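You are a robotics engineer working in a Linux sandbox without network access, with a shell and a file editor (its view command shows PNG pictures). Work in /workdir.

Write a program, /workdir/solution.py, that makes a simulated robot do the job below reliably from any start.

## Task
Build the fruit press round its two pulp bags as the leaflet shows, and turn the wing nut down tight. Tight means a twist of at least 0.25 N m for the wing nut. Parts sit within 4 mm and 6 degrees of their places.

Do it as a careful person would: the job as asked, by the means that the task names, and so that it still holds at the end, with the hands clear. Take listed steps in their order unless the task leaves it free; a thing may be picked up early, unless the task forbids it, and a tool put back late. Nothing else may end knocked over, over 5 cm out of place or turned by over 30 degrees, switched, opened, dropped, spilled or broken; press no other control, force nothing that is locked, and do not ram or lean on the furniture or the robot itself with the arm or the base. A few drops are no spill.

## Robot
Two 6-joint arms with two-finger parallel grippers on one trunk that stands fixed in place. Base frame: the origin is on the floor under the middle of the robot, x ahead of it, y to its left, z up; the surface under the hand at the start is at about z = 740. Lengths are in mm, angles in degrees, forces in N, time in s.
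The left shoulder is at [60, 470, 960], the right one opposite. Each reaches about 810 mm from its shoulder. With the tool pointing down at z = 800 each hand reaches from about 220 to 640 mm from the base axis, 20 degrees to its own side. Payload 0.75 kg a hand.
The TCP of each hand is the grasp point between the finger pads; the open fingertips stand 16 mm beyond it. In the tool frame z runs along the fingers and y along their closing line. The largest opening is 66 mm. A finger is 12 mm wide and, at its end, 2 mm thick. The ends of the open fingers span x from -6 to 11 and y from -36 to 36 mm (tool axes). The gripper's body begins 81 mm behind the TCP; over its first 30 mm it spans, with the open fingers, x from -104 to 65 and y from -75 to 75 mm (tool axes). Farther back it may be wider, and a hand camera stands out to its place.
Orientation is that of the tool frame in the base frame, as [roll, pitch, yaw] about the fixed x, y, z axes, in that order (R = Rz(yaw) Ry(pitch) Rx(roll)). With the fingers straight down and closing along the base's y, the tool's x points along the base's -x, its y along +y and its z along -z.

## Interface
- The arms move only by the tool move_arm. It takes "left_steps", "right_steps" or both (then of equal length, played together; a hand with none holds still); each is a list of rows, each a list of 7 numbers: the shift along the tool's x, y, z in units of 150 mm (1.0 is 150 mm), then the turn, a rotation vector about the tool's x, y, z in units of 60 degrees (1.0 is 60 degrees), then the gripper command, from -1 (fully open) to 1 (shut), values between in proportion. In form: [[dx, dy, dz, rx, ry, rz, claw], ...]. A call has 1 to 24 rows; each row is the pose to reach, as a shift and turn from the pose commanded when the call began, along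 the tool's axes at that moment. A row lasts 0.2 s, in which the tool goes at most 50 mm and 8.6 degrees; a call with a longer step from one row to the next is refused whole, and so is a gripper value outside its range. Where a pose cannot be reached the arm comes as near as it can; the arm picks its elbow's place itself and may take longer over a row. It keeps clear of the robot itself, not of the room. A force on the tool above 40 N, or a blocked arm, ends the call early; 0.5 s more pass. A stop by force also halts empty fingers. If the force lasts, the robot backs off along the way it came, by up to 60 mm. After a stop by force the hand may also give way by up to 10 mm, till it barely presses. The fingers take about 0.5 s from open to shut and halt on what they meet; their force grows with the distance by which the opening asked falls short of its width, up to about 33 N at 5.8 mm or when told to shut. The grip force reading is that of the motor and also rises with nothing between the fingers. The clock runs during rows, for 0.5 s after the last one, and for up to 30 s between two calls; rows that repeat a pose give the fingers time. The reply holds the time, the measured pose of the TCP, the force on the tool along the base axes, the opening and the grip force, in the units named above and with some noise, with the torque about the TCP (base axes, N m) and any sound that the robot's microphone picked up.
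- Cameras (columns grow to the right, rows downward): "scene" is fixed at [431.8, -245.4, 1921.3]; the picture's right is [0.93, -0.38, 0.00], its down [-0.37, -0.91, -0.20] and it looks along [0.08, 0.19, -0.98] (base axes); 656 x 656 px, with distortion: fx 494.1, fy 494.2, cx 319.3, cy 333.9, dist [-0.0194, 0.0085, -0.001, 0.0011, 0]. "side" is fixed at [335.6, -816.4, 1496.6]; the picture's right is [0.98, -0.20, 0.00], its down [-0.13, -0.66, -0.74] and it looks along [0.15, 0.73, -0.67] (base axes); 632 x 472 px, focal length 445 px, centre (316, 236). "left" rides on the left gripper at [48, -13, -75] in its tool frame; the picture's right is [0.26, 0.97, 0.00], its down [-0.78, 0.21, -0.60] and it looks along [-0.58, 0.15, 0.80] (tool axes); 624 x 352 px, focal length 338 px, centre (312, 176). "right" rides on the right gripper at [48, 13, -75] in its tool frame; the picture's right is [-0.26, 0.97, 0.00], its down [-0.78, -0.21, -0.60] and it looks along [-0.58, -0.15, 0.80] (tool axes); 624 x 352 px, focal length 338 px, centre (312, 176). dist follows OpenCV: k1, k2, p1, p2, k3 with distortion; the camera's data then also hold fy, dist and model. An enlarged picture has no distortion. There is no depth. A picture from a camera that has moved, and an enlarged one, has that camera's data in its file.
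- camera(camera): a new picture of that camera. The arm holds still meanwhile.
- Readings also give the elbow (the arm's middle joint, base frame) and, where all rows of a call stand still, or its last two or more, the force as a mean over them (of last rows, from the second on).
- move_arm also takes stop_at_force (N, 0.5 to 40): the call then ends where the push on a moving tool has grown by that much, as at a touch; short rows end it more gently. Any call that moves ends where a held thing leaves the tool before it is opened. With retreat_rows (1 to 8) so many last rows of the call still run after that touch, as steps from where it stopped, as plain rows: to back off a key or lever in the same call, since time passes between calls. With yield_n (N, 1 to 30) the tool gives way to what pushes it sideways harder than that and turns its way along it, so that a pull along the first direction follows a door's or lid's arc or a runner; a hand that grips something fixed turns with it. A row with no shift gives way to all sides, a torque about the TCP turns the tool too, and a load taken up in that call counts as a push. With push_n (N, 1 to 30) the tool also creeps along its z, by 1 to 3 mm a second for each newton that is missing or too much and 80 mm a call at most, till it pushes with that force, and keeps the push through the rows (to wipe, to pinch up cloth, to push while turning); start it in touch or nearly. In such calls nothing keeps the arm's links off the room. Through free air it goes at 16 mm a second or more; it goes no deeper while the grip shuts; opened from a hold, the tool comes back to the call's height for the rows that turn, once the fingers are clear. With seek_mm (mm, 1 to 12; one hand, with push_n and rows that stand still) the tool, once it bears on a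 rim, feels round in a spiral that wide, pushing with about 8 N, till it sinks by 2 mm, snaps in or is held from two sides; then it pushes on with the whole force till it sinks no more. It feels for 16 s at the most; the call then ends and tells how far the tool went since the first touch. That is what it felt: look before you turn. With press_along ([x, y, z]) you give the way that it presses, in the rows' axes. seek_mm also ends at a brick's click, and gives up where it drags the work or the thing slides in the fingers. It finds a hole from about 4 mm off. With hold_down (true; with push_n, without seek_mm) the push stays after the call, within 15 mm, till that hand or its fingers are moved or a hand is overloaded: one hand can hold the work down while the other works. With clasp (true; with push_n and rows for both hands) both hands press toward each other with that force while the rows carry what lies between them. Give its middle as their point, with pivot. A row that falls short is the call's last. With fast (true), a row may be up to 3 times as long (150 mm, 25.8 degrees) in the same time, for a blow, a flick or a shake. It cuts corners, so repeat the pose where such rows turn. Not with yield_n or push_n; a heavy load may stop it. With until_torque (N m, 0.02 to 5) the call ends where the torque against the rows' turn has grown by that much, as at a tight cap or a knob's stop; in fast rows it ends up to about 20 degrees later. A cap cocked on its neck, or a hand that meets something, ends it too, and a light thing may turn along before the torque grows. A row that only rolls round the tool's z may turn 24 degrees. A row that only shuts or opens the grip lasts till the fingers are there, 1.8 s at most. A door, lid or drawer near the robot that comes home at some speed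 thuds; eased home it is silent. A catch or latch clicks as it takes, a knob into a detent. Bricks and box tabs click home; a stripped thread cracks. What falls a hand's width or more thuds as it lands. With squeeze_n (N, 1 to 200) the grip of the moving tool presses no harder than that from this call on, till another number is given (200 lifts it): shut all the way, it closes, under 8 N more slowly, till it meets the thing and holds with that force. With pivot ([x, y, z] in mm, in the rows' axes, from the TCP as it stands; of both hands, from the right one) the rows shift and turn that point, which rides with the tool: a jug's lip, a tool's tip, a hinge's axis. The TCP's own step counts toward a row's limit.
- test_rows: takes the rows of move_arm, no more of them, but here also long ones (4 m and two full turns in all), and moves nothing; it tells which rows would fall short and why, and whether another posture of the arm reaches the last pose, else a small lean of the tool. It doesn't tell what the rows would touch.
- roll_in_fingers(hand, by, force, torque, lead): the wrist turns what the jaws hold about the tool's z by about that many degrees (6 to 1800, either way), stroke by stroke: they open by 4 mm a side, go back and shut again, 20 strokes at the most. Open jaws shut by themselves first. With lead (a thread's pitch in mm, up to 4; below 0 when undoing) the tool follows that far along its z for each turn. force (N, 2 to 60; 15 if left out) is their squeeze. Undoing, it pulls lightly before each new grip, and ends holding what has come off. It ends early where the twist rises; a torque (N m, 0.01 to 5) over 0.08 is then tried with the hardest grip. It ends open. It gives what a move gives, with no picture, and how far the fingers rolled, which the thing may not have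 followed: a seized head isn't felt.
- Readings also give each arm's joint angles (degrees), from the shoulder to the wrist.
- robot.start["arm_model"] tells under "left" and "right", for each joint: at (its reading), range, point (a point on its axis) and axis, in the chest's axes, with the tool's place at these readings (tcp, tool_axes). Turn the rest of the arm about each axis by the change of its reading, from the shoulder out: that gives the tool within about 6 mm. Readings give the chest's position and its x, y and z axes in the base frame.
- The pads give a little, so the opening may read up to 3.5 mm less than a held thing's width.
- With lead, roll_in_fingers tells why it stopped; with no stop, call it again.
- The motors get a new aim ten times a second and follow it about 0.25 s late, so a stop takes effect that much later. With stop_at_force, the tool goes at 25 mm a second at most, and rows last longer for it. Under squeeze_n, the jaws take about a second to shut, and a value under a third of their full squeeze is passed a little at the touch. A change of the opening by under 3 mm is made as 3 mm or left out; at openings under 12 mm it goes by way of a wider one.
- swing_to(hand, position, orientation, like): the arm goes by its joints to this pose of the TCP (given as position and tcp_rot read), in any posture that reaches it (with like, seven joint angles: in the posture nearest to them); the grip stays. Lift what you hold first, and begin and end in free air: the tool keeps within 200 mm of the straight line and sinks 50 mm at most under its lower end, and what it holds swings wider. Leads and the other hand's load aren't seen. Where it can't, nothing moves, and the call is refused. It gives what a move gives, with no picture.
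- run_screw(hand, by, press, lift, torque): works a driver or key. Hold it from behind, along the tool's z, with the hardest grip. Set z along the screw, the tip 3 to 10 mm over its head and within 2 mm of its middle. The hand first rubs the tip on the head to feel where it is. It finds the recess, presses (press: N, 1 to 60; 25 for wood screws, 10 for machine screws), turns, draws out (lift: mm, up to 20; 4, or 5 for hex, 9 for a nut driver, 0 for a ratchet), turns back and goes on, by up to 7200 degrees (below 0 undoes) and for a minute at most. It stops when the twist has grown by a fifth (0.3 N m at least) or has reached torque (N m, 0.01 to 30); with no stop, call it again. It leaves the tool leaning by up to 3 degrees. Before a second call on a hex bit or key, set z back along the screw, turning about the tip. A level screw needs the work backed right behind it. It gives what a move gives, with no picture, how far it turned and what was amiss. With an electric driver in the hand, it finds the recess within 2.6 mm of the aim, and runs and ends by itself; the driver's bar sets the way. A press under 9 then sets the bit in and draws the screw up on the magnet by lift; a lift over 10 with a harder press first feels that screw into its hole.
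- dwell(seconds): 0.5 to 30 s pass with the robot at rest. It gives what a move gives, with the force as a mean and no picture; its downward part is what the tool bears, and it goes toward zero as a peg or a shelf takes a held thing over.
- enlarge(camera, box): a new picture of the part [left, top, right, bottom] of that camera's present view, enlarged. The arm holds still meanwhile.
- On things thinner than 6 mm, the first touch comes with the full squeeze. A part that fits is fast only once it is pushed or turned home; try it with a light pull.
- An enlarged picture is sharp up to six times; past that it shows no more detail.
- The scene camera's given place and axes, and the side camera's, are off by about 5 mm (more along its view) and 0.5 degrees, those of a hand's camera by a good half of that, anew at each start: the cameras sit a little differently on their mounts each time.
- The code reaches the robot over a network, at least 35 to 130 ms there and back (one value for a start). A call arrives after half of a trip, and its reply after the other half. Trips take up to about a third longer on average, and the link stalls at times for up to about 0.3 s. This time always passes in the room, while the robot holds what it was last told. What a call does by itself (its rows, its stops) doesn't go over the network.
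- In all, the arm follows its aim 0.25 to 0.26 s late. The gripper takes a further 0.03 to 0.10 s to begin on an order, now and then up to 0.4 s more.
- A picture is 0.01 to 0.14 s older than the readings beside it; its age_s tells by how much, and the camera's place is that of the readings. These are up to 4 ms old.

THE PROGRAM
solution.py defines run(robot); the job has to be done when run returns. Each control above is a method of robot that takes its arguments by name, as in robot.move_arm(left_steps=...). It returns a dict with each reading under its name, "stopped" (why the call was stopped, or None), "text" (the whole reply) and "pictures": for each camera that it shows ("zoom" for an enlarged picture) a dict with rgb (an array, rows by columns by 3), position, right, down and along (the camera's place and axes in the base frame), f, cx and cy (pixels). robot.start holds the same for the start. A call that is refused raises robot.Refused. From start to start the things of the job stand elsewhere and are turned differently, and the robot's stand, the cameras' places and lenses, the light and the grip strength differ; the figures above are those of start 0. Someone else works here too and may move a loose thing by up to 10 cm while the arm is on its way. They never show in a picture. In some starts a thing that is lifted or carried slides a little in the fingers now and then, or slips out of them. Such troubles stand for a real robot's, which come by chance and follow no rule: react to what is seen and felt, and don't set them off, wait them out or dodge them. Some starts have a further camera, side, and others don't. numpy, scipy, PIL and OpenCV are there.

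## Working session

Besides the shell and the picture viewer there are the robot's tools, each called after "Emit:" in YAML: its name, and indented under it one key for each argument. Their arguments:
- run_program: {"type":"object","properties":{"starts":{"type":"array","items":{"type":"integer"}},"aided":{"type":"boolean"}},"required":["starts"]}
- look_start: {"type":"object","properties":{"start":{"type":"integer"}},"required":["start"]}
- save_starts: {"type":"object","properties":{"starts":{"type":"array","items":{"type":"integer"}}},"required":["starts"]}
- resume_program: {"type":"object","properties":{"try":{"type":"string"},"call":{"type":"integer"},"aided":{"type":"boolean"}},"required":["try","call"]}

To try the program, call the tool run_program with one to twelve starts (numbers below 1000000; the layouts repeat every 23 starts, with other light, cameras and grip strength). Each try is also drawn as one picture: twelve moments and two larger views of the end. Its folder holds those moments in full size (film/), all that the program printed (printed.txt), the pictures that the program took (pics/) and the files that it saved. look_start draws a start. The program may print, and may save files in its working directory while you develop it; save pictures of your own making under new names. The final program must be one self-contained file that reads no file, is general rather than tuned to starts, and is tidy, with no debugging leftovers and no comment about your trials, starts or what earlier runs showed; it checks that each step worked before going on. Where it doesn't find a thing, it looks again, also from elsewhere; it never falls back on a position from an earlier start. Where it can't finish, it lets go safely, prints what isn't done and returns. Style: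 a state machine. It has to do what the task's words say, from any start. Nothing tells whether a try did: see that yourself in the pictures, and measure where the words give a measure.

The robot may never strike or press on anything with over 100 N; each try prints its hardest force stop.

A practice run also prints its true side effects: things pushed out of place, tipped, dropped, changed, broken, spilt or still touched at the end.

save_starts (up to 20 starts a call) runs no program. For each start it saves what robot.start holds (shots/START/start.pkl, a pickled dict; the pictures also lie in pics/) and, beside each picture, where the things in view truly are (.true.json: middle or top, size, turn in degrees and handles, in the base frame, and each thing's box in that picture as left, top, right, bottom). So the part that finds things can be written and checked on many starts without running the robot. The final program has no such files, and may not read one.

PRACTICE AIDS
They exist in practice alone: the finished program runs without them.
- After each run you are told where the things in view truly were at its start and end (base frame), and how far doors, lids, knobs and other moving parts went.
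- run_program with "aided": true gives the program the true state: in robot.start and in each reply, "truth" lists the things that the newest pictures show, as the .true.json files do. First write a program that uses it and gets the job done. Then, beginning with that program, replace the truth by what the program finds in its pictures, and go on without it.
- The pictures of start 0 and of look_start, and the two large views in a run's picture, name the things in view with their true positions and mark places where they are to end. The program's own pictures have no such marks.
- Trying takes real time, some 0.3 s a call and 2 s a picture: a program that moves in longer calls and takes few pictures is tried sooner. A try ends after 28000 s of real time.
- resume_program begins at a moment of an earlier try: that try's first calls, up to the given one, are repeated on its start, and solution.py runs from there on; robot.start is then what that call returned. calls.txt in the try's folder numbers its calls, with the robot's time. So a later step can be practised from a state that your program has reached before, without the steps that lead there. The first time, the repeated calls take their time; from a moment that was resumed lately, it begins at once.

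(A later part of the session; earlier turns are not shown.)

```bash
cd /workdir && cat src/30_vision.py src/35_finder.py
```

```text
# ---------------------------------------------------------------- pictures

MIX = np.array([[0.33, 0.34, 0.33], [1.2, -1.2, 0], [0, 0.7, -0.7]], np.float32)


def shades(colours):
    """Log brightness, redness and yellowness; a change of light or colour cast only shifts them."""
    return np.log(colours) @ MIX.T


def edginess(slope):
    return slope ** 2 / (slope ** 2 + 0.03 ** 2)


def camera_pose(picture):
    u, _, v = np.linalg.svd(np.column_stack([picture[k] for k in ("right", "down", "along")]))
    return pose(u @ v, picture["position"])


class View:
    """A picture with its camera's pose in the world, that pose's covariance, and the robot's bodies that cover it."""
    BINS = 8

    def __init__(self, image, T, focal, centre, cover=Solids()):
        self.image, self.T, self.focal, self.cover = image, T, focal, cover
        self.doubt = np.zeros((6, 6))
        self.centre = np.asarray(centre, float)
        self.size = np.array(image.shape[1::-1])
        self.maps = {}

    @classmethod
    def of(cls, picture, T, cover=Solids()):
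        image = cv2.GaussianBlur(picture["rgb"].astype(np.float32), (0, 0), 0.7) + 12
        return cls(image, T, picture["f"], (picture["cx"] - 0.5, picture["cy"] - 0.5), cover)

    @classmethod
    def overhead(cls, views, xs, ys, scale=1.3):
        """Pictures taken from one spot, joined into one that looks straight down on a part of the bench."""
        T = pose(np.diag([1, -1, -1]), views[0].eye)
        size = (int((xs[1] - xs[0]) * scale), int((ys[1] - ys[0]) * scale))
        focal = scale * (T[2, 3] - MAT)
        centre = (scale * (T[0, 3] - xs[0]), scale * (ys[1] - T[1, 3]))
        joined = cls(np.zeros((size[1], size[0], 3), np.float32), T, focal, centre, views[0].cover)
        filled = np.zeros(size[::-1], bool)
        for view in views:
            H = joined.lens @ T[:3, :3].T @ view.T[:3, :3] @ np.linalg.inv(view.lens)
            image = cv2.warpPerspective(view.image, H, size, borderMode=cv2.BORDER_REPLICATE)
            inside = np.pad(np.ones(view.size[::-1] - 6, np.uint8), 3)
            inside = cv2.warpPerspective(inside, H, size, flags=cv2.INTER_NEAREST) > 0
            shared = inside & filled
            if shared.sum() > 500:
                image *= np.median((joined.image[shared] / image[shared])[::7], axis=0)
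            joined.image[inside & ~filled] = image[inside & ~filled]
            filled |= inside
        joined.image[~filled] = joined.image[filled][::50].mean(0)
        return joined

    @property
    def eye(self):
        return self.T[:3, 3]

    @property
    def lens(self):
        return np.array([[self.focal, 0, self.centre[0]], [0, self.focal, self.centre[1]], [0, 0, 1]])

    def project(self, points):
        local = (points - self.eye) @ self.T[:3, :3]
        return self.focal * local[..., :2] / np.maximum(local[..., 2:], 1e-3) + self.centre

    def on_level(self, pixels, height):
        """The points at a height that the pixels show."""
        rays = np.concatenate([(pixels - self.centre) / self.focal, np.ones(pixels.shape[:-1] + (1,))], -1)
        rays = rays @ self.T[:3, :3].T
        return self.eye + rays * ((height - self.eye[2]) / rays[..., 2])[..., None]

    def inside(self, pixels, border=3):
        return ((pixels > border) & (pixels < self.size - 1 - border)).all(-1)

    def sees(self, point, cover=Solids()):
        return self.inside(self.project(point)) and not (self.cover + cover).hide(point[None], self.eye)[0]

    def wood(self):
        """The redness and yellowness of the bench's wood in this picture."""
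        tints = shades(self.image[::8, ::8]).reshape(-1, 3)[:, 1:]
        return np.median(tints[tints[:, 1] > np.percentile(tints[:, 1], 60)], axis=0)

    def shown(self, edges, cover=Solids()):
        """Which of the edges (world frame) are in the picture and not hidden."""
        good = edges.facing(self.eye) & self.inside(self.project(edges.points))
        good[good] = ~(self.cover + cover).hide(edges.points[good], self.eye)
        return good

    def colours(self, points):
        pixels = np.clip(self.project(points).round().astype(int), 0, self.size - 1)
        return shades(self.image[pixels[..., 1], pixels[..., 0]])

    def edge_map(self, level):
        """Edge strength for each direction, shrunk by 2 ** level and widened by one of its cells."""
        if not self.maps:
            image = cv2.transform(cv2.log(self.image), MIX)
            gx, gy = (cv2.Sobel(image, -1, i, 1 - i, scale=1 / 8) for i in (1, 0))
            xx, xy, yy = (cv2.GaussianBlur(cv2.transform(m, np.ones((1, 3), np.float32)), (0, 0), 0.8)
                          for m in (gx * gx, gx * gy, gy * gy))
            slope = np.sqrt(cv2.magnitude(xx - yy, 2 * xy))
            across = cv2.phase(xx - yy, 2 * xy) / 2
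            v, u = np.indices(slope.shape, np.float32)
            du, dv = np.cos(across), np.sin(across)
            crest = (slope > 0.008) & (slope >= np.maximum(cv2.remap(slope, u + du, v + dv, cv2.INTER_LINEAR),
                                                           cv2.remap(slope, u - du, v - dv, cv2.INTER_LINEAR)))
            off = np.abs((across[crest][:, None] * self.BINS / np.pi - np.arange(self.BINS)) % self.BINS
                         - self.BINS / 2)
            thin = np.zeros(slope.shape + (self.BINS,), np.uint8)
            thin[crest] = 255 * edginess(slope[crest])[:, None] * np.clip(2.4 - 2 * off, 0, 1)
            self.maps["thin"] = thin
        if level not in self.maps:
            cell = 2 ** level
            pooled = cv2.dilate(self.maps["thin"], np.ones((cell, cell)), anchor=(0, 0))[::cell, ::cell]
            wide = cv2.dilate(pooled, np.ones((3, 3)))
            soft = cv2.addWeighted(wide, 0.75, cv2.blur(wide, (3, 3)), 0.25, 0)
            self.maps[level] = cv2.addWeighted(soft, 1.0, cv2.blur(wide, (11, 11)), -0.5, 0)
        return self.maps[level]

    def trace(self, edges, poses, own_side):
        """Column, row and direction of each stretch at each pose, and whether it shows."""
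        P = (self.lens @ (inv(self.T) @ poses)[:, :3]).astype(np.float32)
        u, v, w = (P[:, :, :3] @ edges.points.T.astype(np.float32) + P[:, :, 3:]).swapaxes(0, 1)
        du, dv, dw = (P[:, :, :3] @ edges.halves.T.astype(np.float32)).swapaxes(0, 1)
        w = np.maximum(w, 1e-3)
        u, v = u / w, v / w
        way = np.rint(np.arctan2(dv - v * dw, du - u * dw) * (self.BINS / np.pi)).astype(int) % self.BINS
        facing = edges.facing(apply(inv(poses), self.eye[None])[:, 0]) if own_side else np.ones(u.shape, bool)
        return u, v, way, facing

    def rate(self, edges, poses, slack, own_side=False):
        """Summed edge strength and number of stretches for each pose of the edges, to within slack mm."""
        depth = np.linalg.norm(apply(poses[0], edges.points).mean(0) - self.eye)
        level = int(np.clip(round(np.log2(slack * self.focal / depth / 1.5)), 0, 4))
        u, v, way, good = self.trace(edges, poses, own_side)
        good &= (u > 0) & (v > 0) & (u < self.size[0] - 1) & (v < self.size[1] - 1)
        u, v = ((c * good + 0.5).astype(int) >> level for c in (u, v))
        return (self.edge_map(level)[v, u, way] * good).sum(1) / 255, good.sum(1)

    def scan(self, edges, poses, most, known=Solids(), level=2, tile=48):
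        """Slides the edges, in each of the poses, over this overhead view; gives the best matches.
        Edges of known bodies count little."""
        cell, pad, height = 2 ** level, 160 >> level, poses[0, 2, 3]
        table = self.edge_map(level)
        rows, columns = table.shape[:2]
        places = self.on_level((np.mgrid[:columns, :rows].T + 0.5) * cell - 0.5, height)
        table = table >> 2 * self.covered(known, cell)[:rows, :columns, None]
        planes = np.pad(np.moveaxis(table, 2, 0), ((0, 1), (pad, pad + tile), (pad, pad + tile)))
        windows = np.lib.stride_tricks.sliding_window_view(np.ascontiguousarray(planes), (tile, tile), (1, 2))
        best, which = np.zeros((2, rows + tile, columns + tile), np.float32)
        for row, column in itertools.product(range(0, rows, tile), range(0, columns, tile)):
            middle = np.minimum([row + tile // 2, column + tile // 2], [rows - 1, columns - 1])
            u, v, way, good = self.trace(edges, shift(places[tuple(middle)] * [1, 1, 0]) @ poses, True)
            pick = np.argsort(~good, axis=1, kind="stable")[:, :good.sum(1).max()]
            u, v, way, good = (np.take_along_axis(a, pick, 1) for a in (u, v, way, good))
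            u, v = ((c + 0.5).astype(int) >> level for c in (u, v))
            total = windows[np.where(good, way, self.BINS), v - middle[0] + row + pad,
                            u - middle[1] + column + pad].sum(1, dtype=np.uint16)
            score = total / (255 * good.sum(1) + 500).astype(np.float32)[:, None, None]
            best[row:row + tile, column:column + tile] = score.max(0)
            which[row:row + tile, column:column + tile] = score.argmax(0)
        smooth = cv2.GaussianBlur(best[:rows, :columns], (0, 0), 0.7)
        v, u = np.nonzero((smooth == cv2.dilate(smooth, np.ones((5, 5)))) & (smooth > 0.12))
        order = np.argsort(-smooth[v, u])[:most]
        v, u = v[order], u[order]
        return shift(places[v, u] * [1, 1, 0]) @ poses[which[v, u].astype(int)]

    def covered(self, solids, cell):
        """A mask, shrunk by cell, of what the bodies cover in the picture."""
        mask = np.zeros(self.size[::-1] // cell + 1, np.uint8)
        for corners in solids.corners:
            outline = cv2.convexHull(np.rint((self.project(corners) + 0.5) / cell - 0.5).astype(np.int32))
            cv2.fillConvexPoly(mask, outline, 1)
        return cv2.dilate(mask, np.ones((3, 3)))

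    def probe(self, edges, slack):
        """For each stretch (world frame): its normal in the picture, the offset in pixels of the likeliest
        edge along that normal, and how clear that edge is."""
        middle = self.project(edges.points)
        half = self.project(edges.points + edges.halves) - middle
        normal = unit(half[:, ::-1] * [1, -1])
        slack = np.maximum(slack * self.focal / np.linalg.norm(edges.points - self.eye, axis=1), 1.0)[:, None]
        reach = int(min(2.2 * slack.max(), 30)) + 2
        steps = np.arange(-reach, reach + 1.0)
        grid = (middle[:, None, None] + np.linspace(-0.7, 0.7, 4)[:, None, None] * half[:, None, None]
                + steps[:, None] * normal[:, None, None]).astype(np.float32).reshape(len(middle), -1, 2)
        strip = cv2.remap(self.image, grid, None, cv2.INTER_LINEAR, borderMode=cv2.BORDER_REPLICATE)
        strip = strip.reshape(len(middle), 4, -1, 3).sum(1)
        change = (strip[:, 2:] - strip[:, :-2]) / strip.mean(1, keepdims=True) @ MIX.T
        slope = np.sqrt(np.einsum("ijk,ijk->ij", change, change)) / 2
        low, mid, high = slope[:, :-2], slope[:, 1:-1], slope[:, 2:]
        offset = steps[2:-2] + np.clip((high - low) / (4 * mid - 2 * low - 2 * high + 1e-9), -0.5, 0.5)
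        clear = edginess(mid) * ((mid >= low) & (mid >= high))
        best = np.arange(len(middle)), (clear * mid ** 0.25 * np.exp(-0.5 * (offset / slack) ** 2)).argmax(1)
        return normal, offset[best], clear[best] * np.exp(-0.5 * (offset[best] / slack[:, 0]) ** 2)


class Fit:
    """Moves a set of edges until they lie on the edges in some views.

    The pose is frame @ motion(d) @ inv(frame) @ start, where d has the given covariance beforehand.
    """

    def __init__(self, edges, start, views, frame, covariance, cover=Solids(), body=Solids()):
        self.edges, self.views, self.frame, self.covariance = edges, views, frame, covariance
        self.cover, self.body = cover, body
        self.local = inv(frame) @ start
        self.prior = np.linalg.inv(covariance)
        self.d, self.information = np.zeros(6), np.zeros((6, 6))
        self.support = self.count = 0.0

    @property
    def pose(self):
        return self.frame @ motion(self.d) @ self.local

    @property
    def quality(self):
        return self.support / (self.count + 2)

    @property
    def merit(self):
        return self.support - 0.25 * self.count - 0.3 * self.d @ self.prior @ self.d

    @property
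    def doubt(self):
        """The covariance of d that is left after the fit."""
        return np.linalg.inv(self.information + self.prior)

    def seen(self, least=3):
        T = self.pose
        placed, cover = self.edges.at(T), self.cover + self.body.at(T)
        pairs = [(view, self.edges[view.shown(placed, cover)]) for view in self.views]
        return [(view, edges) for view, edges in pairs if len(edges) >= least]

    def search(self, slacks, count=600, keep=4):
        """Random trials that close in on the best poses; gives a few distinct values of d."""
        random = np.random.default_rng(0)
        root = np.linalg.cholesky(self.covariance)
        seen = [(view, edges[::1 + len(edges) // 160]) for view, edges in self.seen()]
        total = sum(len(edges) for _, edges in seen) + 1
        trials = np.vstack([np.linalg.solve(root, self.d), random.normal(size=(3 * count, 6))])
        for slack, scatter in zip(slacks, (0.4, 0.25, 0.15, 0.08, 0.05)):
            poses = self.frame @ motion(trials @ root.T) @ self.local
            score = sum((view.rate(edges, poses, slack)[0] / total for view, edges in seen),
                        -0.003 * (trials ** 2).sum(1))
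            elite = trials[np.argsort(-score)[:24]]
            trials = np.vstack([elite, np.repeat(elite, count // 24, 0)])
            trials[24:] += scatter * random.normal(size=trials[24:].shape) * (random.random(trials[24:].shape) < 0.6)
        places = apply(self.frame @ motion(elite @ root.T) @ self.local, self.edges.points[::7])
        chosen = []
        for i, place in enumerate(places):
            if all(np.abs(place - places[j]).max() > 2 * slacks[-1] for j in chosen):
                chosen.append(i)
        return elite[chosen[:keep]] @ root.T

    def linearise(self, view, edges, d, slack):
        """The normal equations for one view, with its summed edge strength."""
        F = self.frame @ motion(d)
        placed = edges.at(F @ self.local)
        normal, offset, weight = view.probe(placed, slack)
        ray = (placed.points - view.eye) @ view.T[:3, :3]
        scale = view.focal / ray[:, 2]
        push = np.c_[normal, -(normal * ray[:, :2]).sum(1) / ray[:, 2]] @ view.T[:3, :3].T * scale[:, None]
        push, lever = push @ self.frame[:3, :3], (placed.points - F[:3, 3]) @ self.frame[:3, :3]
        J = np.hstack([push, np.radians(np.cross(lever, push))])
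        weighted = J.T * (weight / (0.5 ** 2 + (0.25 * scale) ** 2) / 4)
        return weighted @ J, weighted @ offset, weight.sum()

    def refine(self, slacks):
        """Gauss-Newton steps on the offsets to the nearest edges, with a search width for each step.
        Each view may stray from the others as far as its camera's pose is in doubt."""
        strays = {view: np.zeros(6) for view in self.views}
        doubts = {view: carried(view.doubt, inv(self.frame) @ view.T) for view in self.views}
        for step, slack in enumerate(slacks):
            if step % 3 == 0:
                seen = self.seen()
            terms, self.support, self.count = {}, 0.0, sum(len(edges) for _, edges in seen)
            for view, edges in seen:
                H, g, support = self.linearise(view, edges, self.d + strays[view], slack)
                K = np.linalg.inv(np.eye(6) + H @ doubts[view])
                terms[view] = K @ H, K @ (g + H @ strays[view])
                self.support += support
            self.information = sum((H for H, _ in terms.values()), np.zeros((6, 6)))
            change = np.linalg.solve(self.information + self.prior, sum(g for _, g in terms.values()) - self.prior @ self.d)
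            self.d = self.d + change
            strays.update({view: doubts[view] @ (g - H @ change) for view, (H, g) in terms.items()})
        return self

    def solve(self, coarse, fine=(3, 2, 1.4, 1, 0.7, 0.5, 0.5), count=600, keep=4):
        """Searches coarsely, refines each find, and keeps the best."""
        results = []
        for self.d in [self.d, *self.search(coarse, count, keep)]:
            self.refine(fine)
            results.append((self.merit, self.d, self.information, self.support, self.count))
        _, self.d, self.information, self.support, self.count = max(results, key=lambda r: r[0])
        return self

    def shake(self, rounds=4):
        """Tries poses that the edges hardly tell from this one, and keeps the best."""
        values, vectors = np.linalg.eigh(self.doubt)
        best = (self.merit, self.d, self.information, self.support, self.count)
        for i, step in itertools.islice(itertools.product((5, 4, 3), (-12, 12)), rounds):
            self.d = best[1] + step * np.sqrt(values[i]) * vectors[:, i]
            self.refine((2.5, 2, 1.4, 1, 0.7, 0.5))
            if self.merit > best[0]:
                best = (self.merit, self.d, self.information, self.support, self.count)
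        _, self.d, self.information, self.support, self.count = best
        return self


def locate_camera(view, built, cover=Solids()):
    """Corrects a view's pose by the bench and the base, the first of the built parts; gives the fit,
    or None if it is not clear."""
    doubt, view.doubt = view.doubt, np.zeros((6, 6))
    covariance = 2 * doubt + spread([0.7] * 3 + [0.2] * 3)
    reach = np.linalg.norm(view.eye - MAT * Z)
    blur = np.sqrt(np.trace(covariance[:3, :3]) + np.trace(covariance[3:, 3:]) * (np.radians(reach) / 2) ** 2)
    fit = Fit(BENCH_EDGES + built[0].edges, np.eye(4), [view], view.T, covariance, cover + bodies(built[1:]),
              BENCH.grown(-0.8) + built[0].core)
    if blur > 8:
        fit.solve([s for s in (12, 8, 5, 3, 2) if s < blur], (4, 3, 2, 2, 1.4, 1, 1, 0.7, 0.5), 1200, 8).shake()
    else:
        fit.solve((3, 2), count=240, keep=2)
    if fit.quality < 0.6 or fit.count < 25:
        view.doubt = doubt
        return None
    view.T, view.doubt = inv(fit.pose) @ view.T, fit.doubt
    return fit


def find_kit(picture):
    """The base frame's pose in the world, from a picture of the scene camera."""
    view = View.overhead([View.of(picture, camera_pose(picture))], (150, 1000), (-800, 800), 0.7)
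    rim = Edges.union(Edges.wall(circle(radius, 40), 0, 0, "top", 20) for radius in (104, 69))
    centres = view.scan(rim, shift([812 * Z]), 5, level=0, tile=200)[:, :3, 3] * [1, 1, 0]
    poses = (shift(centres)[:, None] @ turn(Z, np.arange(0, 360, 1.0))).reshape(-1, 4, 4)
    if not len(poses):
        raise Trouble("the press is not in view")
    marks = BENCH_EDGES + BASE.edges
    return inv(poses[view.rate(marks[marks.first[:, 2] > 0.9][::3], poses, 4)[0].argmax()])


# ---------------------------------------------------------------- finding the parts

def on_bench(points):
    return (points[..., 0] > -262) & (points[..., 0] < 300) & (np.abs(points[..., 1]) < 590)


def fit_part(kind, T, views, cover, sigmas=(3, 3, 3, 5, 5, 4), coarse=(4, 3, 2)):
    views = [view for view in views if view.inside(view.project(T[:3, 3]), -60)]
    return Fit(kind.edges, T, views, shift(T[:3, 3]), spread(sigmas), cover, kind.core).solve(coarse, count=200, keep=2)


def tinted(part, views, cover):
    """The share of a part's faces that show its colour."""
    points, normals = apply(part.pose, part.kind.points), part.kind.normals @ part.pose[:3, :3].T
    cover, matches = cover + part.solids.grown(-1), [[False]]
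    for view in views:
        good = ((unit(view.eye - points) * normals).sum(1) > 0.3) & view.inside(view.project(points))
        good[good] = ~(view.cover + cover).hide(points[good], view.eye)
        matches.append(part.kind.matches(view, points[good]))
    return np.concatenate(matches).mean()


class Finder:
    """Explains the edges in an overhead view and some close views by parts, one after the other."""
    SURE, LIKELY = 0.57, 0.44

    def __init__(self, top, views, parts):
        self.top, self.views, self.parts = top, [top, *views], []
        self.solids = Solids()
        self.claimed = [np.zeros(view.size[::-1], np.uint8) for view in self.views]
        self.claim(BENCH_EDGES + TABLE_EDGES, bodies(parts))
        for part in parts:
            self.accept(part)

    def claim(self, edges, cover):
        for view, mask in zip(self.views, self.claimed):
            shown = edges[view.shown(edges, (RACK_SOLID + cover).grown(-1))]
            ends = view.project(shown.points[:, None] + shown.halves[:, None] * [[1], [-1]])
            cv2.polylines(mask, ends.round().astype(np.int32), False, 1, 3)

    def accept(self, part):
        self.parts.append(part)
        self.solids += part.solids
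        self.claim(part.edges, self.solids)

    def oddness(self, kind, poses):
        """By how many mm a part would sink into the bench, or float over what it might lie on."""
        points = apply(poses, kind.outline)
        gap = BENCH.distance(points, 30).min(-1)
        return np.maximum(-gap - 1, 0) + 0.5 * np.maximum(np.minimum(gap, self.solids.distance(points, 30).min(-1)) - 1, 0)

    def guesses(self, kind, most):
        """Likely poses of a kind of part, the best first."""
        top, known, random = self.top, RACK_SOLID + self.solids, np.random.default_rng(0)
        turns = turn(Z, np.arange(0, 360 if len(kind.twins) == 2 else 180, 7.5))[:1 if kind is HOOP else None]
        edges = kind.edges[random.permutation(len(kind.edges))[:70]]
        results = []
        for order, rest in enumerate(kind.rests):
            if rest[2, 3] > MAT + 55:
                found = top.scan(kind.edges, turns @ rest, 4 * most, level=1, tile=64)
                scatter, heights = [2, 2, 0, 1, 1, 9], [0, -12]
            else:
                found = top.scan(kind.edges, turns @ rest, most, known)
                scatter, heights = [1.5, 1.5, 0, 7, 7, 3], [0, -12, 0, -5, 10, -12, -3, 24, 5, 16]
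            for T in found[on_bench(found[:, :3, 3])]:
                if kind.matches(top, apply(T, kind.points[::6])).mean() < 0.3:
                    continue
                ray = (top.eye - T[:3, 3]) / (top.eye - T[:3, 3])[2]
                change = random.normal(size=(80, 6)) * scatter * (random.random((80, 6)) < 0.45)
                change[:10] = 0
                change[:, :3] += np.outer(np.resize(heights, 80), ray)
                trials = shift(T[:3, 3]) @ motion(change) @ pose(T[:3, :3])
                views = [view for view in self.views if view is top or view.sees(T[:3, 3], self.parts[0].solids)]
                support, count = np.sum([view.rate(edges, trials, 3, True) for view in views], axis=0)
                score = support / (count + 15) - 0.012 * self.oddness(kind, trials) - 0.01 * order
                results.append((score.max(), trials[score.argmax()]))
        return [T for _, T in sorted(results, key=lambda result: -result[0])]

    def judge(self, part):
        """How well a part explains edges that nothing else does; zero if it cannot be there."""
        cover = RACK_SOLID + self.solids
        if (BENCH + self.solids).distance(part.points, 0).clip(-6, -2).mean() < -2.25:
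            return 0.0
        if tinted(part, self.views, cover) < 0.55:
            return 0.0
        edges, support, count = part.edges, 0.0, 15.0
        for view, mask in zip(self.views, self.claimed):
            shown = edges[view.shown(edges, cover + part.core)]
            if len(shown):
                u, v = view.project(shown.points).round().astype(int).T
                weight = 1 - 0.9 * mask[v, u]
                support, count = support + weight @ view.probe(shown, 0.7)[2], count + weight.sum()
        return support / count - 0.01 * self.oddness(part.kind, part.pose)

    def find(self, kind, wanted):
        """Up to so many more parts of a kind."""
        before, doubtful = len(self.parts), []
        for T in self.guesses(kind, 12 + 3 * wanted):
            if len(self.parts) - before == wanted or len(doubtful) > 4 + wanted:
                break
            hidden = self.solids.grown(3).hide(apply(T, kind.points[::4]), self.top.eye).mean()
            if hidden > 0.75 or ((BENCH + self.parts[0].solids).distance(apply(T, kind.points), 0) < -4).mean() > 0.3:
                continue
            part = Part(kind, fit_part(kind, T, self.views, RACK_SOLID + self.solids).pose)
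            part.quality = self.judge(part)
            (self.accept if part.quality > self.SURE else doubtful.append)(part)
        while doubtful and len(self.parts) - before < wanted:
            for part in doubtful:
                part.quality = self.judge(part)
            doubtful = sorted((part for part in doubtful if part.quality > self.LIKELY), key=lambda part: part.quality)
            if doubtful:
                self.accept(doubtful.pop())
        return self.parts[before:]
```

```bash
cd /workdir && cat src/40_arm_model.py src/45_arm.py
```

```text
# ---------------------------------------------------------------- the arms' geometry

HANDS = ("left", "right")
SIDE = {"left": 1, "right": -1}
OTHER = {"left": "right", "right": "left"}
OFFSET, UPPER_ARM, FOREARM, HAND = 59.55, 300.0, 300.0, 199.75
LOWEST = np.array([-175, -103, 21, -177, -103, -177.0])
HIGHEST = np.array([175, 70, 177, 177, 125, 177.0])
PARKED = np.array([0, -60, 122, 0, 112, 0.0])
FULL_OPENING = 66.0
TRUNK = Solids.union([Solids.box((-250, 212), (-620, 620), (700, 866)),
                      *(Solids.prism(circle(100, 8) + (60, y), 830, 1010) for y in (-470, 470))])


def links(hand, q):
    """The frames of the six joints and of the tool, in the robot's base frame."""
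    side = SIDE[hand]
    T = shift((60, 470 * side, 960))
    frames = []
    for joint, (step, axis) in enumerate((((0, 0, 0), -side * Z), ((0, 0, 0), Y), ((OFFSET, 0, UPPER_ARM), Y),
                                          ((0, 0, 0), -side * X), ((FOREARM, 0, 0), Y), ((0, 0, 0), -side * X))):
        T = T @ pose(rot(np.multiply.outer(q[..., joint] - 90 * (joint == 2), axis)), step)
        frames.append(T)
    return frames + [T @ pose(rot(90 * Y), HAND * X)]


def forward(hand, q):
    return links(hand, q)[-1]


def axes(hand, frames):
    """The direction and a point of each joint's axis."""
    signs = (-SIDE[hand], 1, 1, -SIDE[hand], 1, -SIDE[hand])
    return (np.stack([s * T[..., :3, c] for T, s, c in zip(frames, signs, (2, 1, 1, 0, 1, 0))], -2),
            np.stack([T[..., :3, 3] for T in frames[:6]], -2))


def jacobian(hand, q):
    """Shift of the TCP and turn of the tool for one degree of each joint, along the base axes."""
    frames = links(hand, q)
    axis, point = axes(hand, frames)
    lever = np.radians(np.cross(axis, frames[-1][..., None, :3, 3] - point))
    return np.concatenate([lever, axis], -1).swapaxes(-1, -2)


def gravity(hand, q, load=0.0):
    """The torque (N m) of the links' weight and of a load (kg) at the TCP about each joint."""
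    frames = links(hand, q)
    axis, point = axes(hand, frames)
    torque = np.zeros(q.shape)
    for joint, mass, place in ((1, 0.79, (21, 0, 226)), (3, 0.73, (187, 0, 0)), (5, 0.96, (103, 0, 18)),
                               (5, load, (HAND, 0, 0))):
        lever = apply(frames[joint], np.array([place], float)) - point
        moment = lever[..., 0] * axis[..., 1] - lever[..., 1] * axis[..., 0]
        torque[..., :joint + 1] += 9.81e-3 * mass * moment[..., :joint + 1]
    return torque


def inverse(hand, T):
    """Both wrist postures (second last axis) for tool poses in the base frame; NaN beyond reach."""
    side = -SIDE[hand]
    wrist = T[..., :3, 3] - HAND * T[..., :3, 2] - (60, -470 * side, 960)
    span, upper = np.linalg.norm(wrist, axis=-1), np.hypot(OFFSET, UPPER_ARM)
    crook = np.arctan2(OFFSET, UPPER_ARM)
    waist = np.arctan2(wrist[..., 1], wrist[..., 0])
    with np.errstate(invalid="ignore"):
        shoulder = (np.arccos(wrist[..., 2] / span) - crook
                    - np.arccos((upper ** 2 + span ** 2 - FOREARM ** 2) / (2 * upper * span)))
        elbow = np.pi + crook - np.arccos((upper ** 2 + FOREARM ** 2 - span ** 2) / (2 * upper * FOREARM))
    forearm = (rot(np.multiply.outer(np.degrees(waist), Z))
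               @ rot(np.multiply.outer(np.degrees(shoulder + elbow) - 90, Y)))
    M = forearm.swapaxes(-1, -2) @ T[..., :3, :3] @ rot(-90 * Y)
    return np.degrees(np.stack([np.stack([
        side * waist, shoulder, elbow, side * np.arctan2(flip * M[..., 1, 0], -flip * M[..., 2, 0]),
        flip * np.arccos(np.clip(M[..., 0, 0], -1, 1)), side * np.arctan2(flip * M[..., 0, 1], flip * M[..., 0, 2]),
    ], -1) for flip in (1, -1)], -2))


def joints_near(hand, q, T):
    """The joint angles close to q that give the tool pose T (base frame)."""
    for _ in range(3):
        now, J = forward(hand, q), jacobian(hand, q)
        error = np.append(T[:3, 3] - now[:3, 3], twist(T @ inv(now))[3:])
        q = q + np.linalg.solve(J.T @ J + 0.002 * np.eye(6), J.T @ error)
    return q


class Calibration:
    """Where an arm truly is for its joint readings, learnt from the poses that its camera finds.

    The unknowns are the pose of the arm's base, an offset of each joint, how far the joints
    bend under weight, and the camera's seat on the hand.
    """
    SIGMAS = np.array([11, 11, 4, 0.5, 0.5, 0.9, 0.6, 0.6, 0.8, 3.5, 2.2, 4.5, 0.02, 0.03, 0.1, 0.1,
                       3, 3, 3, 0.35, 0.35, 0.35])
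    SCATTER = spread([0.35] * 3 + [0.08] * 3)

    def __init__(self, hand, mount):
        self.hand, self.base, self.given_mount = hand, np.eye(4), mount
        self.values = np.zeros(len(self.SIGMAS))
        self.covariance = spread(self.SIGMAS)
        self.sightings = []

    def placement(self, values):
        shoulder = shift((60, 470 * SIDE[self.hand], 960))
        return self.base @ shoulder @ motion(values[..., :6]) @ inv(shoulder)

    def bend(self, q, values):
        softness = np.zeros(values.shape[:-1] + (6,))
        softness[..., 1:5] = values[..., 12:16]
        return values[..., 6:12] + softness * (gravity(self.hand, q) - [0, 7, 4, 0, 0, 0])

    @property
    def mount(self):
        return self.given_mount @ motion(self.values[16:])

    def frames(self, q):
        placement = self.placement(self.values)
        return [placement @ T for T in links(self.hand, q + self.bend(q, self.values))]

    def tool(self, q):
        return self.frames(q)[-1]

    def joints(self, T):
        """The readings (two wrist postures) at which the tool has the world pose T; NaN where it cannot."""
        q = inverse(self.hand, inv(self.placement(self.values)) @ T)
        q = (q - self.bend(q, self.values) + 180) % 360 - 180
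        return np.where(((q > LOWEST) & (q < HIGHEST)).all(-1, keepdims=True), q, np.nan)

    def camera(self, q):
        """The camera's poses at the readings q, and how they change with each unknown."""
        values = self.values + 1e-3 * np.vstack([np.zeros(len(self.values)), np.eye(len(self.values))])[:, None]
        T = (self.placement(values) @ forward(self.hand, q + self.bend(q, values))
             @ self.given_mount @ motion(values[..., 16:]))
        return T[0], twist(inv(T[0]) @ T[1:]).transpose(1, 2, 0) / 1e-3

    def expect(self, q):
        """The camera's pose at the readings q, with its covariance."""
        T, J = self.camera(q[None])
        return T[0], J[0] @ self.covariance @ J[0].T + self.SCATTER

    def learn(self, q, T, information):
        weight = information @ np.linalg.inv(np.eye(6) + self.SCATTER @ information)
        self.sightings = self.sightings[:10] + self.sightings[10:][-40:] + [(q, T, weight)]
        readings, found, weights = map(np.array, zip(*self.sightings))
        prior = np.linalg.inv(spread(self.SIGMAS))
        for step in range(3):
            T, J = self.camera(readings)
            error = twist(inv(T) @ found)[..., None]
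            misfit = error.swapaxes(1, 2) @ weights @ error
            weighted = J.swapaxes(1, 2) @ weights / (1 + misfit * (step > 0) / 20)
            self.covariance = np.linalg.inv((weighted @ J).sum(0) + prior)
            self.values = self.values + self.covariance @ ((weighted @ error).sum(0)[:, 0] - prior @ self.values)


# ---------------------------------------------------------------- the hands' shape

# The outline of a finger: for each z, from and to which x it goes and its outer face beyond the pad's.
FINGER = np.array([(16, 0.5, 10.5, 2), (0, -6, 11.5, 9), (-35, -19, 17, 23), (-62, -27, 28, 26), (-78, -20, 22, 26)])
FINGER_SLANT = 0.085
PAD = np.array([5.5, 0, 11])


def finger_points(zs, across):
    """Points on the inner and outer face of the finger on the +y side, with the jaws shut."""
    low, high, outer = (np.interp(-zs, -FINGER[:, 0], FINGER[:, i]) for i in (1, 2, 3))
    return np.array([(x, y, z) for z, a, b, o in zip(zs, low, high, outer)
                     for x in np.linspace(a, b, across) for y in (FINGER_SLANT * (16 - z), o)])


FINGER_SOLID = Solids.union(Solids.hull(finger_points(FINGER[i:i + 2, 0], 2)) for i in range(len(FINGER) - 1))
HAND_SOLID = Solids.union([Solids.box((-33, 30), (-75, 75), (-106, -78)), Solids.box((-104, -33), (-22, 22), (-130, -85)),
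                           Solids.box((-36, 30), (-38, 38), (-215, -106)), Solids.box((25, 65), (-25, 25), (-92, -69))])
FOREARM_SOLID = Solids.box((0, FOREARM + 20), (-32, 32), (-32, 32))
UPPER_ARM_SOLID = Solids.box((-40, 80), (-45, 45), (-60, UPPER_ARM + 30))


def finger_solids(opening):
    finger = FINGER_SOLID.at(shift(opening / 2 * Y))
    return finger + finger.at(np.diag([1.0, -1, 1, 1]))


def fill_hand():
    """Balls that fill a gripper with a margin: x, y, z, radius and the side of the jaw that they ride on."""
    dots = np.vstack([finger_points(np.array([16, 10, 3, -5.0]), 2), finger_points(np.array([-14, -24, -34.0]), 3),
                      finger_points(np.array([-46, -58, -70.0]), 4)])
    balls = [(x, side * y, z, 0.5 + 0.05 * (16 - z), side) for x, y, z in dots for side in (1, -1)]
    balls += [(x, y, -92, 21, 0) for x in (-17, 14) for y in np.linspace(-63, 63, 7)]
    balls += [(x, y, z, 22, 0) for x, z in ((-89, -99), (-92, -117), (-70, -107)) for y in (-9, 9)]
    balls += [(53, y, -80, 18, 0) for y in (-13, 13)]
    return np.array(balls + [(-45, 0, -116, 22, 0), (-5, 0, -120, 33, 0), (0, 0, -155, 47, 0), (0, 0, -195, 41, 0)])


HAND_BALLS = fill_hand()
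FOREARM_BALLS = np.array([(x, 0, 0, 38) for x in range(0, 281, 40)], float)


def hand_points(tools, opening):
    """The middles of a gripper's balls, for tool poses and openings."""
    return apply(tools, HAND_BALLS[:, :3] + np.multiply.outer(opening / 2, np.outer(HAND_BALLS[:, 4], Y)))


# ---------------------------------------------------------------- driving an arm

def read_pose(reply, hand):
    return pose(Rotation.from_euler("xyz", reply[f"{hand}_tcp_rot"], degrees=True).as_matrix(), reply[f"{hand}_position"])


class Slack:
    """How far the soft joints come to rest from their aim: they sag under weight and stick within a band.

    A Kalman filter for each joint follows an offset and the width of that band.
    """
    SAG = np.array([0, 0.135, 0.11, 0.2, 0.1, 0.2])
    SOFTNESS = np.degrees(1 / np.array([65, 120, 150, 20, 60, 15]))
    NOISE = np.array([0.07, 0.14, 0.22, 0.14, 0.2, 0.25])
    DRIFT = np.array([0.0003, 0.002, 0.002, 0.001, 0.001, 0.001])

    def __init__(self, hand):
        self.hand, self.weight = hand, 0.0
        self.state = np.column_stack([np.zeros(6), [0.12, 0.85, 0.35, 0.33, 0.33, 0.2]])
        self.covariance = np.array([spread([sigma, sigma]) for sigma in self.NOISE])

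    def carry(self, weight):
        self.covariance[:, 0, 0] += (self.SOFTNESS * [0, 2, 1, 0.3, 0.5, 0.1] * (weight - self.weight)) ** 2
        self.weight = weight

    def ways(self, change):
        return np.clip(change / self.NOISE, -1, 1)

    def lag(self, q, change):
        """Reading minus aim, at the end of a change of the joints."""
        own = gravity(self.hand, q)
        sag = self.SAG * own + self.SOFTNESS * (gravity(self.hand, q, self.weight) - own)
        return sag + self.state[:, 0] - self.state[:, 1] * self.ways(change)

    def learn(self, aim, q, change, travel):
        self.covariance[:, 0, 0] += np.minimum(self.DRIFT * travel, self.NOISE) ** 2 + (0.25 * self.NOISE) ** 2
        row = np.column_stack([np.ones(6), -self.ways(change)])
        gain = (self.covariance @ row[..., None])[..., 0]
        variance = (gain * row).sum(1) + self.NOISE ** 2
        moved = np.abs(change) > self.NOISE
        self.state += gain * (moved * (q - aim - self.lag(q, change)) / variance)[:, None]
        self.covariance -= gain[:, :, None] * gain[:, None] * (moved / variance)[:, None, None]


class Arm:
    """One arm with its gripper and camera. What it holds is load, a Part whose pose is in the tool frame."""

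    def __init__(self, robot, hand):
        self.robot, self.hand = robot, hand
        self.aim = read_pose(robot.start, hand)
        self.calibration = Calibration(hand, inv(self.aim) @ camera_pose(robot.start["pictures"][hand]))
        self.slack, self.claw, self.load, self.width = Slack(hand), -1.0, None, 0.0
        self.sample = View.of(robot.start["pictures"][hand], np.eye(4))
        self.read(robot.start)

    def read(self, reply):
        rough = np.delete(reply[f"{self.hand}_joint angles"], 2)
        self.q = joints_near(self.hand, rough, read_pose(reply, self.hand))
        self.opening = reply[f"{self.hand}_opening"]
        self.force, self.moment = np.array(reply[f"{self.hand}_contact_force"]), np.array(reply[f"{self.hand}_moment"])

    @property
    def tool(self):
        return self.calibration.tool(self.q)

    @property
    def shoulder(self):
        return self.calibration.frames(self.q)[0][:3, 3]

    @property
    def held(self):
        """The load where it is in the world."""
        return Part(self.load.kind, self.tool @ self.load.pose)

    def hold(self, load):
        self.load = load
        self.slack.carry(load.kind.weight if load else 0.0)

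    def solids(self, q=None, opening=None):
        """The arm's bodies, without its load."""
        frames = self.calibration.frames(self.q if q is None else q)
        hand = finger_solids(self.opening if opening is None else opening) + HAND_SOLID
        return hand.at(frames[6]) + FOREARM_SOLID.at(frames[2]) + UPPER_ARM_SOLID.at(frames[1])

    def room(self, q, obstacles, most=30.0):
        """How far the hand, its load and the forearm are from the obstacles at the readings q."""
        frames = self.calibration.frames(q)
        points = [hand_points(frames[6], self.opening), apply(frames[2], FOREARM_BALLS[:, :3])]
        radii = [HAND_BALLS[:, 3], FOREARM_BALLS[:, 3]]
        if self.load:
            points.append(apply(frames[6] @ self.load.pose, self.load.kind.dots))
            radii.append(np.zeros(len(self.load.kind.dots)))
        return obstacles.gap(np.concatenate(points, -2), np.concatenate(radii), most).min(-1)

    def joints(self, T, near):
        """The readings for a tool pose, in the wrist posture of the readings near."""
        both = self.calibration.joints(T)
        apart = np.nan_to_num(np.abs(both - near).max(-1), nan=np.inf)
        if apart.min() > 90:
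            raise Trouble(f"a pose is out of the {self.hand} arm's reach")
        return both[apart.argmin()]

    def swing(self, *stops):
        """Goes through the readings stops by the joints."""
        aims = [joints_near(self.hand, self.q, self.aim)]
        for before, q in zip([self.q, *stops], stops):
            aim = q - self.slack.lag(q, q - before)
            way = forward(self.hand, np.linspace(aims[-1], aim, 41))
            steps = np.linalg.norm(twist(inv(way[:-1]) @ way[1:]).reshape(-1, 2, 3), axis=2)
            count = int(max((40 * steps / [46, 8]).max(), np.abs(aim - aims[-1]).max() / 12)) + 1
            aims += [*np.linspace(aims[-1], aim, count + 1)[1:], aim]
        self.play(forward(self.hand, np.array(aims[1:])))
        if np.abs(self.q - stops[-1]).max() > 12:
            self.aim = forward(self.hand, self.q)
            raise Trouble(f"the {self.hand} arm did not get where it was sent")

    def play(self, aims, **options):
        """Sends the tool through aims (base frame), one for each row."""
        for first in range(0, len(aims), 24):
            steps = twist(inv(self.aim) @ aims[first:first + 24]) / [150, 150, 150, 60, 60, 60]
            rows = np.c_[steps, np.full(len(steps), self.claw)].tolist()
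            try:
                reply = self.robot.move_arm(**{f"{self.hand}_steps": rows}, **options)
            except self.robot.Refused as refusal:
                raise Trouble(f"the {self.hand} arm refused a move: {refusal}")
            self.read(reply)
            self.aim = forward(self.hand, self.q) if reply["stopped"] else aims[first:first + 24][-1]
            if reply["stopped"]:
                raise Stopped(f"the {self.hand} arm stopped: {reply['stopped']}")

    def glide(self, *tools, pace=14.0, spin=4.0, free=True, **options):
        """Moves the tool on straight lines through world poses, by up to pace mm and spin degrees a row.
        Free: it touches nothing."""
        path, changes, here = [self.q], [], self.tool
        for T in tools:
            step, first = twist(inv(here) @ T), len(path) - 1
            count = int(max(np.linalg.norm(step[:3]) / pace, np.linalg.norm(step[3:]) / spin)) + 1
            for stop in between(here, T, np.arange(1, count + 1) / count):
                path.append(self.joints(stop, path[-1]))
                changes.append(path[-1] - path[max(first, len(path) - 1 - int(20 / pace + 1))])
            here = T
        aims = path[1:] - self.slack.lag(np.array(path[1:]), np.array(changes))
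        self.play(forward(self.hand, np.vstack([aims, aims[-1]])), **options)
        if free:
            self.slack.learn(aims[-1], self.q, changes[-1], np.abs(path[-1] - path[0]).sum())

    def miss(self, T, point):
        """Where a point (tool frame) is, from where it would be with the tool at T."""
        return (self.tool - T)[:3] @ np.append(point, 1)

    def settle(self, T, point, tolerance, tries=4):
        """Aims at T again until a point (tool frame) is near enough; height counts less."""
        for _ in range(tries):
            if np.linalg.norm(self.miss(T, point) * [1, 1, 0.4]) < tolerance:
                break
            self.glide(T)

    def lower(self, T, point):
        """Lowers the tool to T, pushing a little where it stays high; tells whether a point (tool frame) got there."""
        push = 0.0
        for _ in range(3):
            self.glide(shift(-push * Z) @ T, pace=7, free=False)
            miss = self.miss(T, point)
            if not 2.5 < miss[2] < 9:
                break
            push += min(miss[2], 5)
        return miss[2] < 3.5 and np.hypot(*miss[:2]) < 7

    def set_jaws(self, opening, squeeze=200):
        self.claw = float(np.clip(1 - 2 * opening / FULL_OPENING, -1, 1))
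        self.play(np.array([self.aim] * 2), squeeze_n=squeeze)

    def sight(self, tool, opening, part, cover):
        """How many stretches of a part's edges the camera would see with the tool at a pose."""
        self.sample.T, self.sample.cover = tool @ self.calibration.mount, finger_solids(opening).grown(2).at(tool)
        return self.sample.shown(part.edges, cover + part.core).sum()

    def picture(self, cover=Solids()):
        """A view from the hand's camera, placed by the calibration."""
        picture = self.robot.camera(camera=self.hand)["pictures"][self.hand]
        self.q = joints_near(self.hand, self.q, camera_pose(picture) @ inv(self.calibration.given_mount))
        view = View.of(picture, np.eye(4))
        view.q, view.opening, view.others = self.q, self.opening, cover
        return self.place(view)

    def place(self, view):
        """Gives one of this arm's views the pose that the calibration expects."""
        view.T, view.doubt = self.calibration.expect(view.q)
        view.cover = finger_solids(view.opening).grown(2).at(self.calibration.tool(view.q)) + view.others
        return view

    def calibrate(self, view, built, cover=Solids()):
        """Learns from the fixed things in one of this arm's views; tells whether it showed them clearly."""
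        fit = locate_camera(self.place(view), built, cover)
        if fit:
            self.calibration.learn(view.q, view.T, fit.information)
            view.cover = finger_solids(view.opening).grown(2).at(view.T @ inv(self.calibration.mount)) + view.others
        return fit is not None
```

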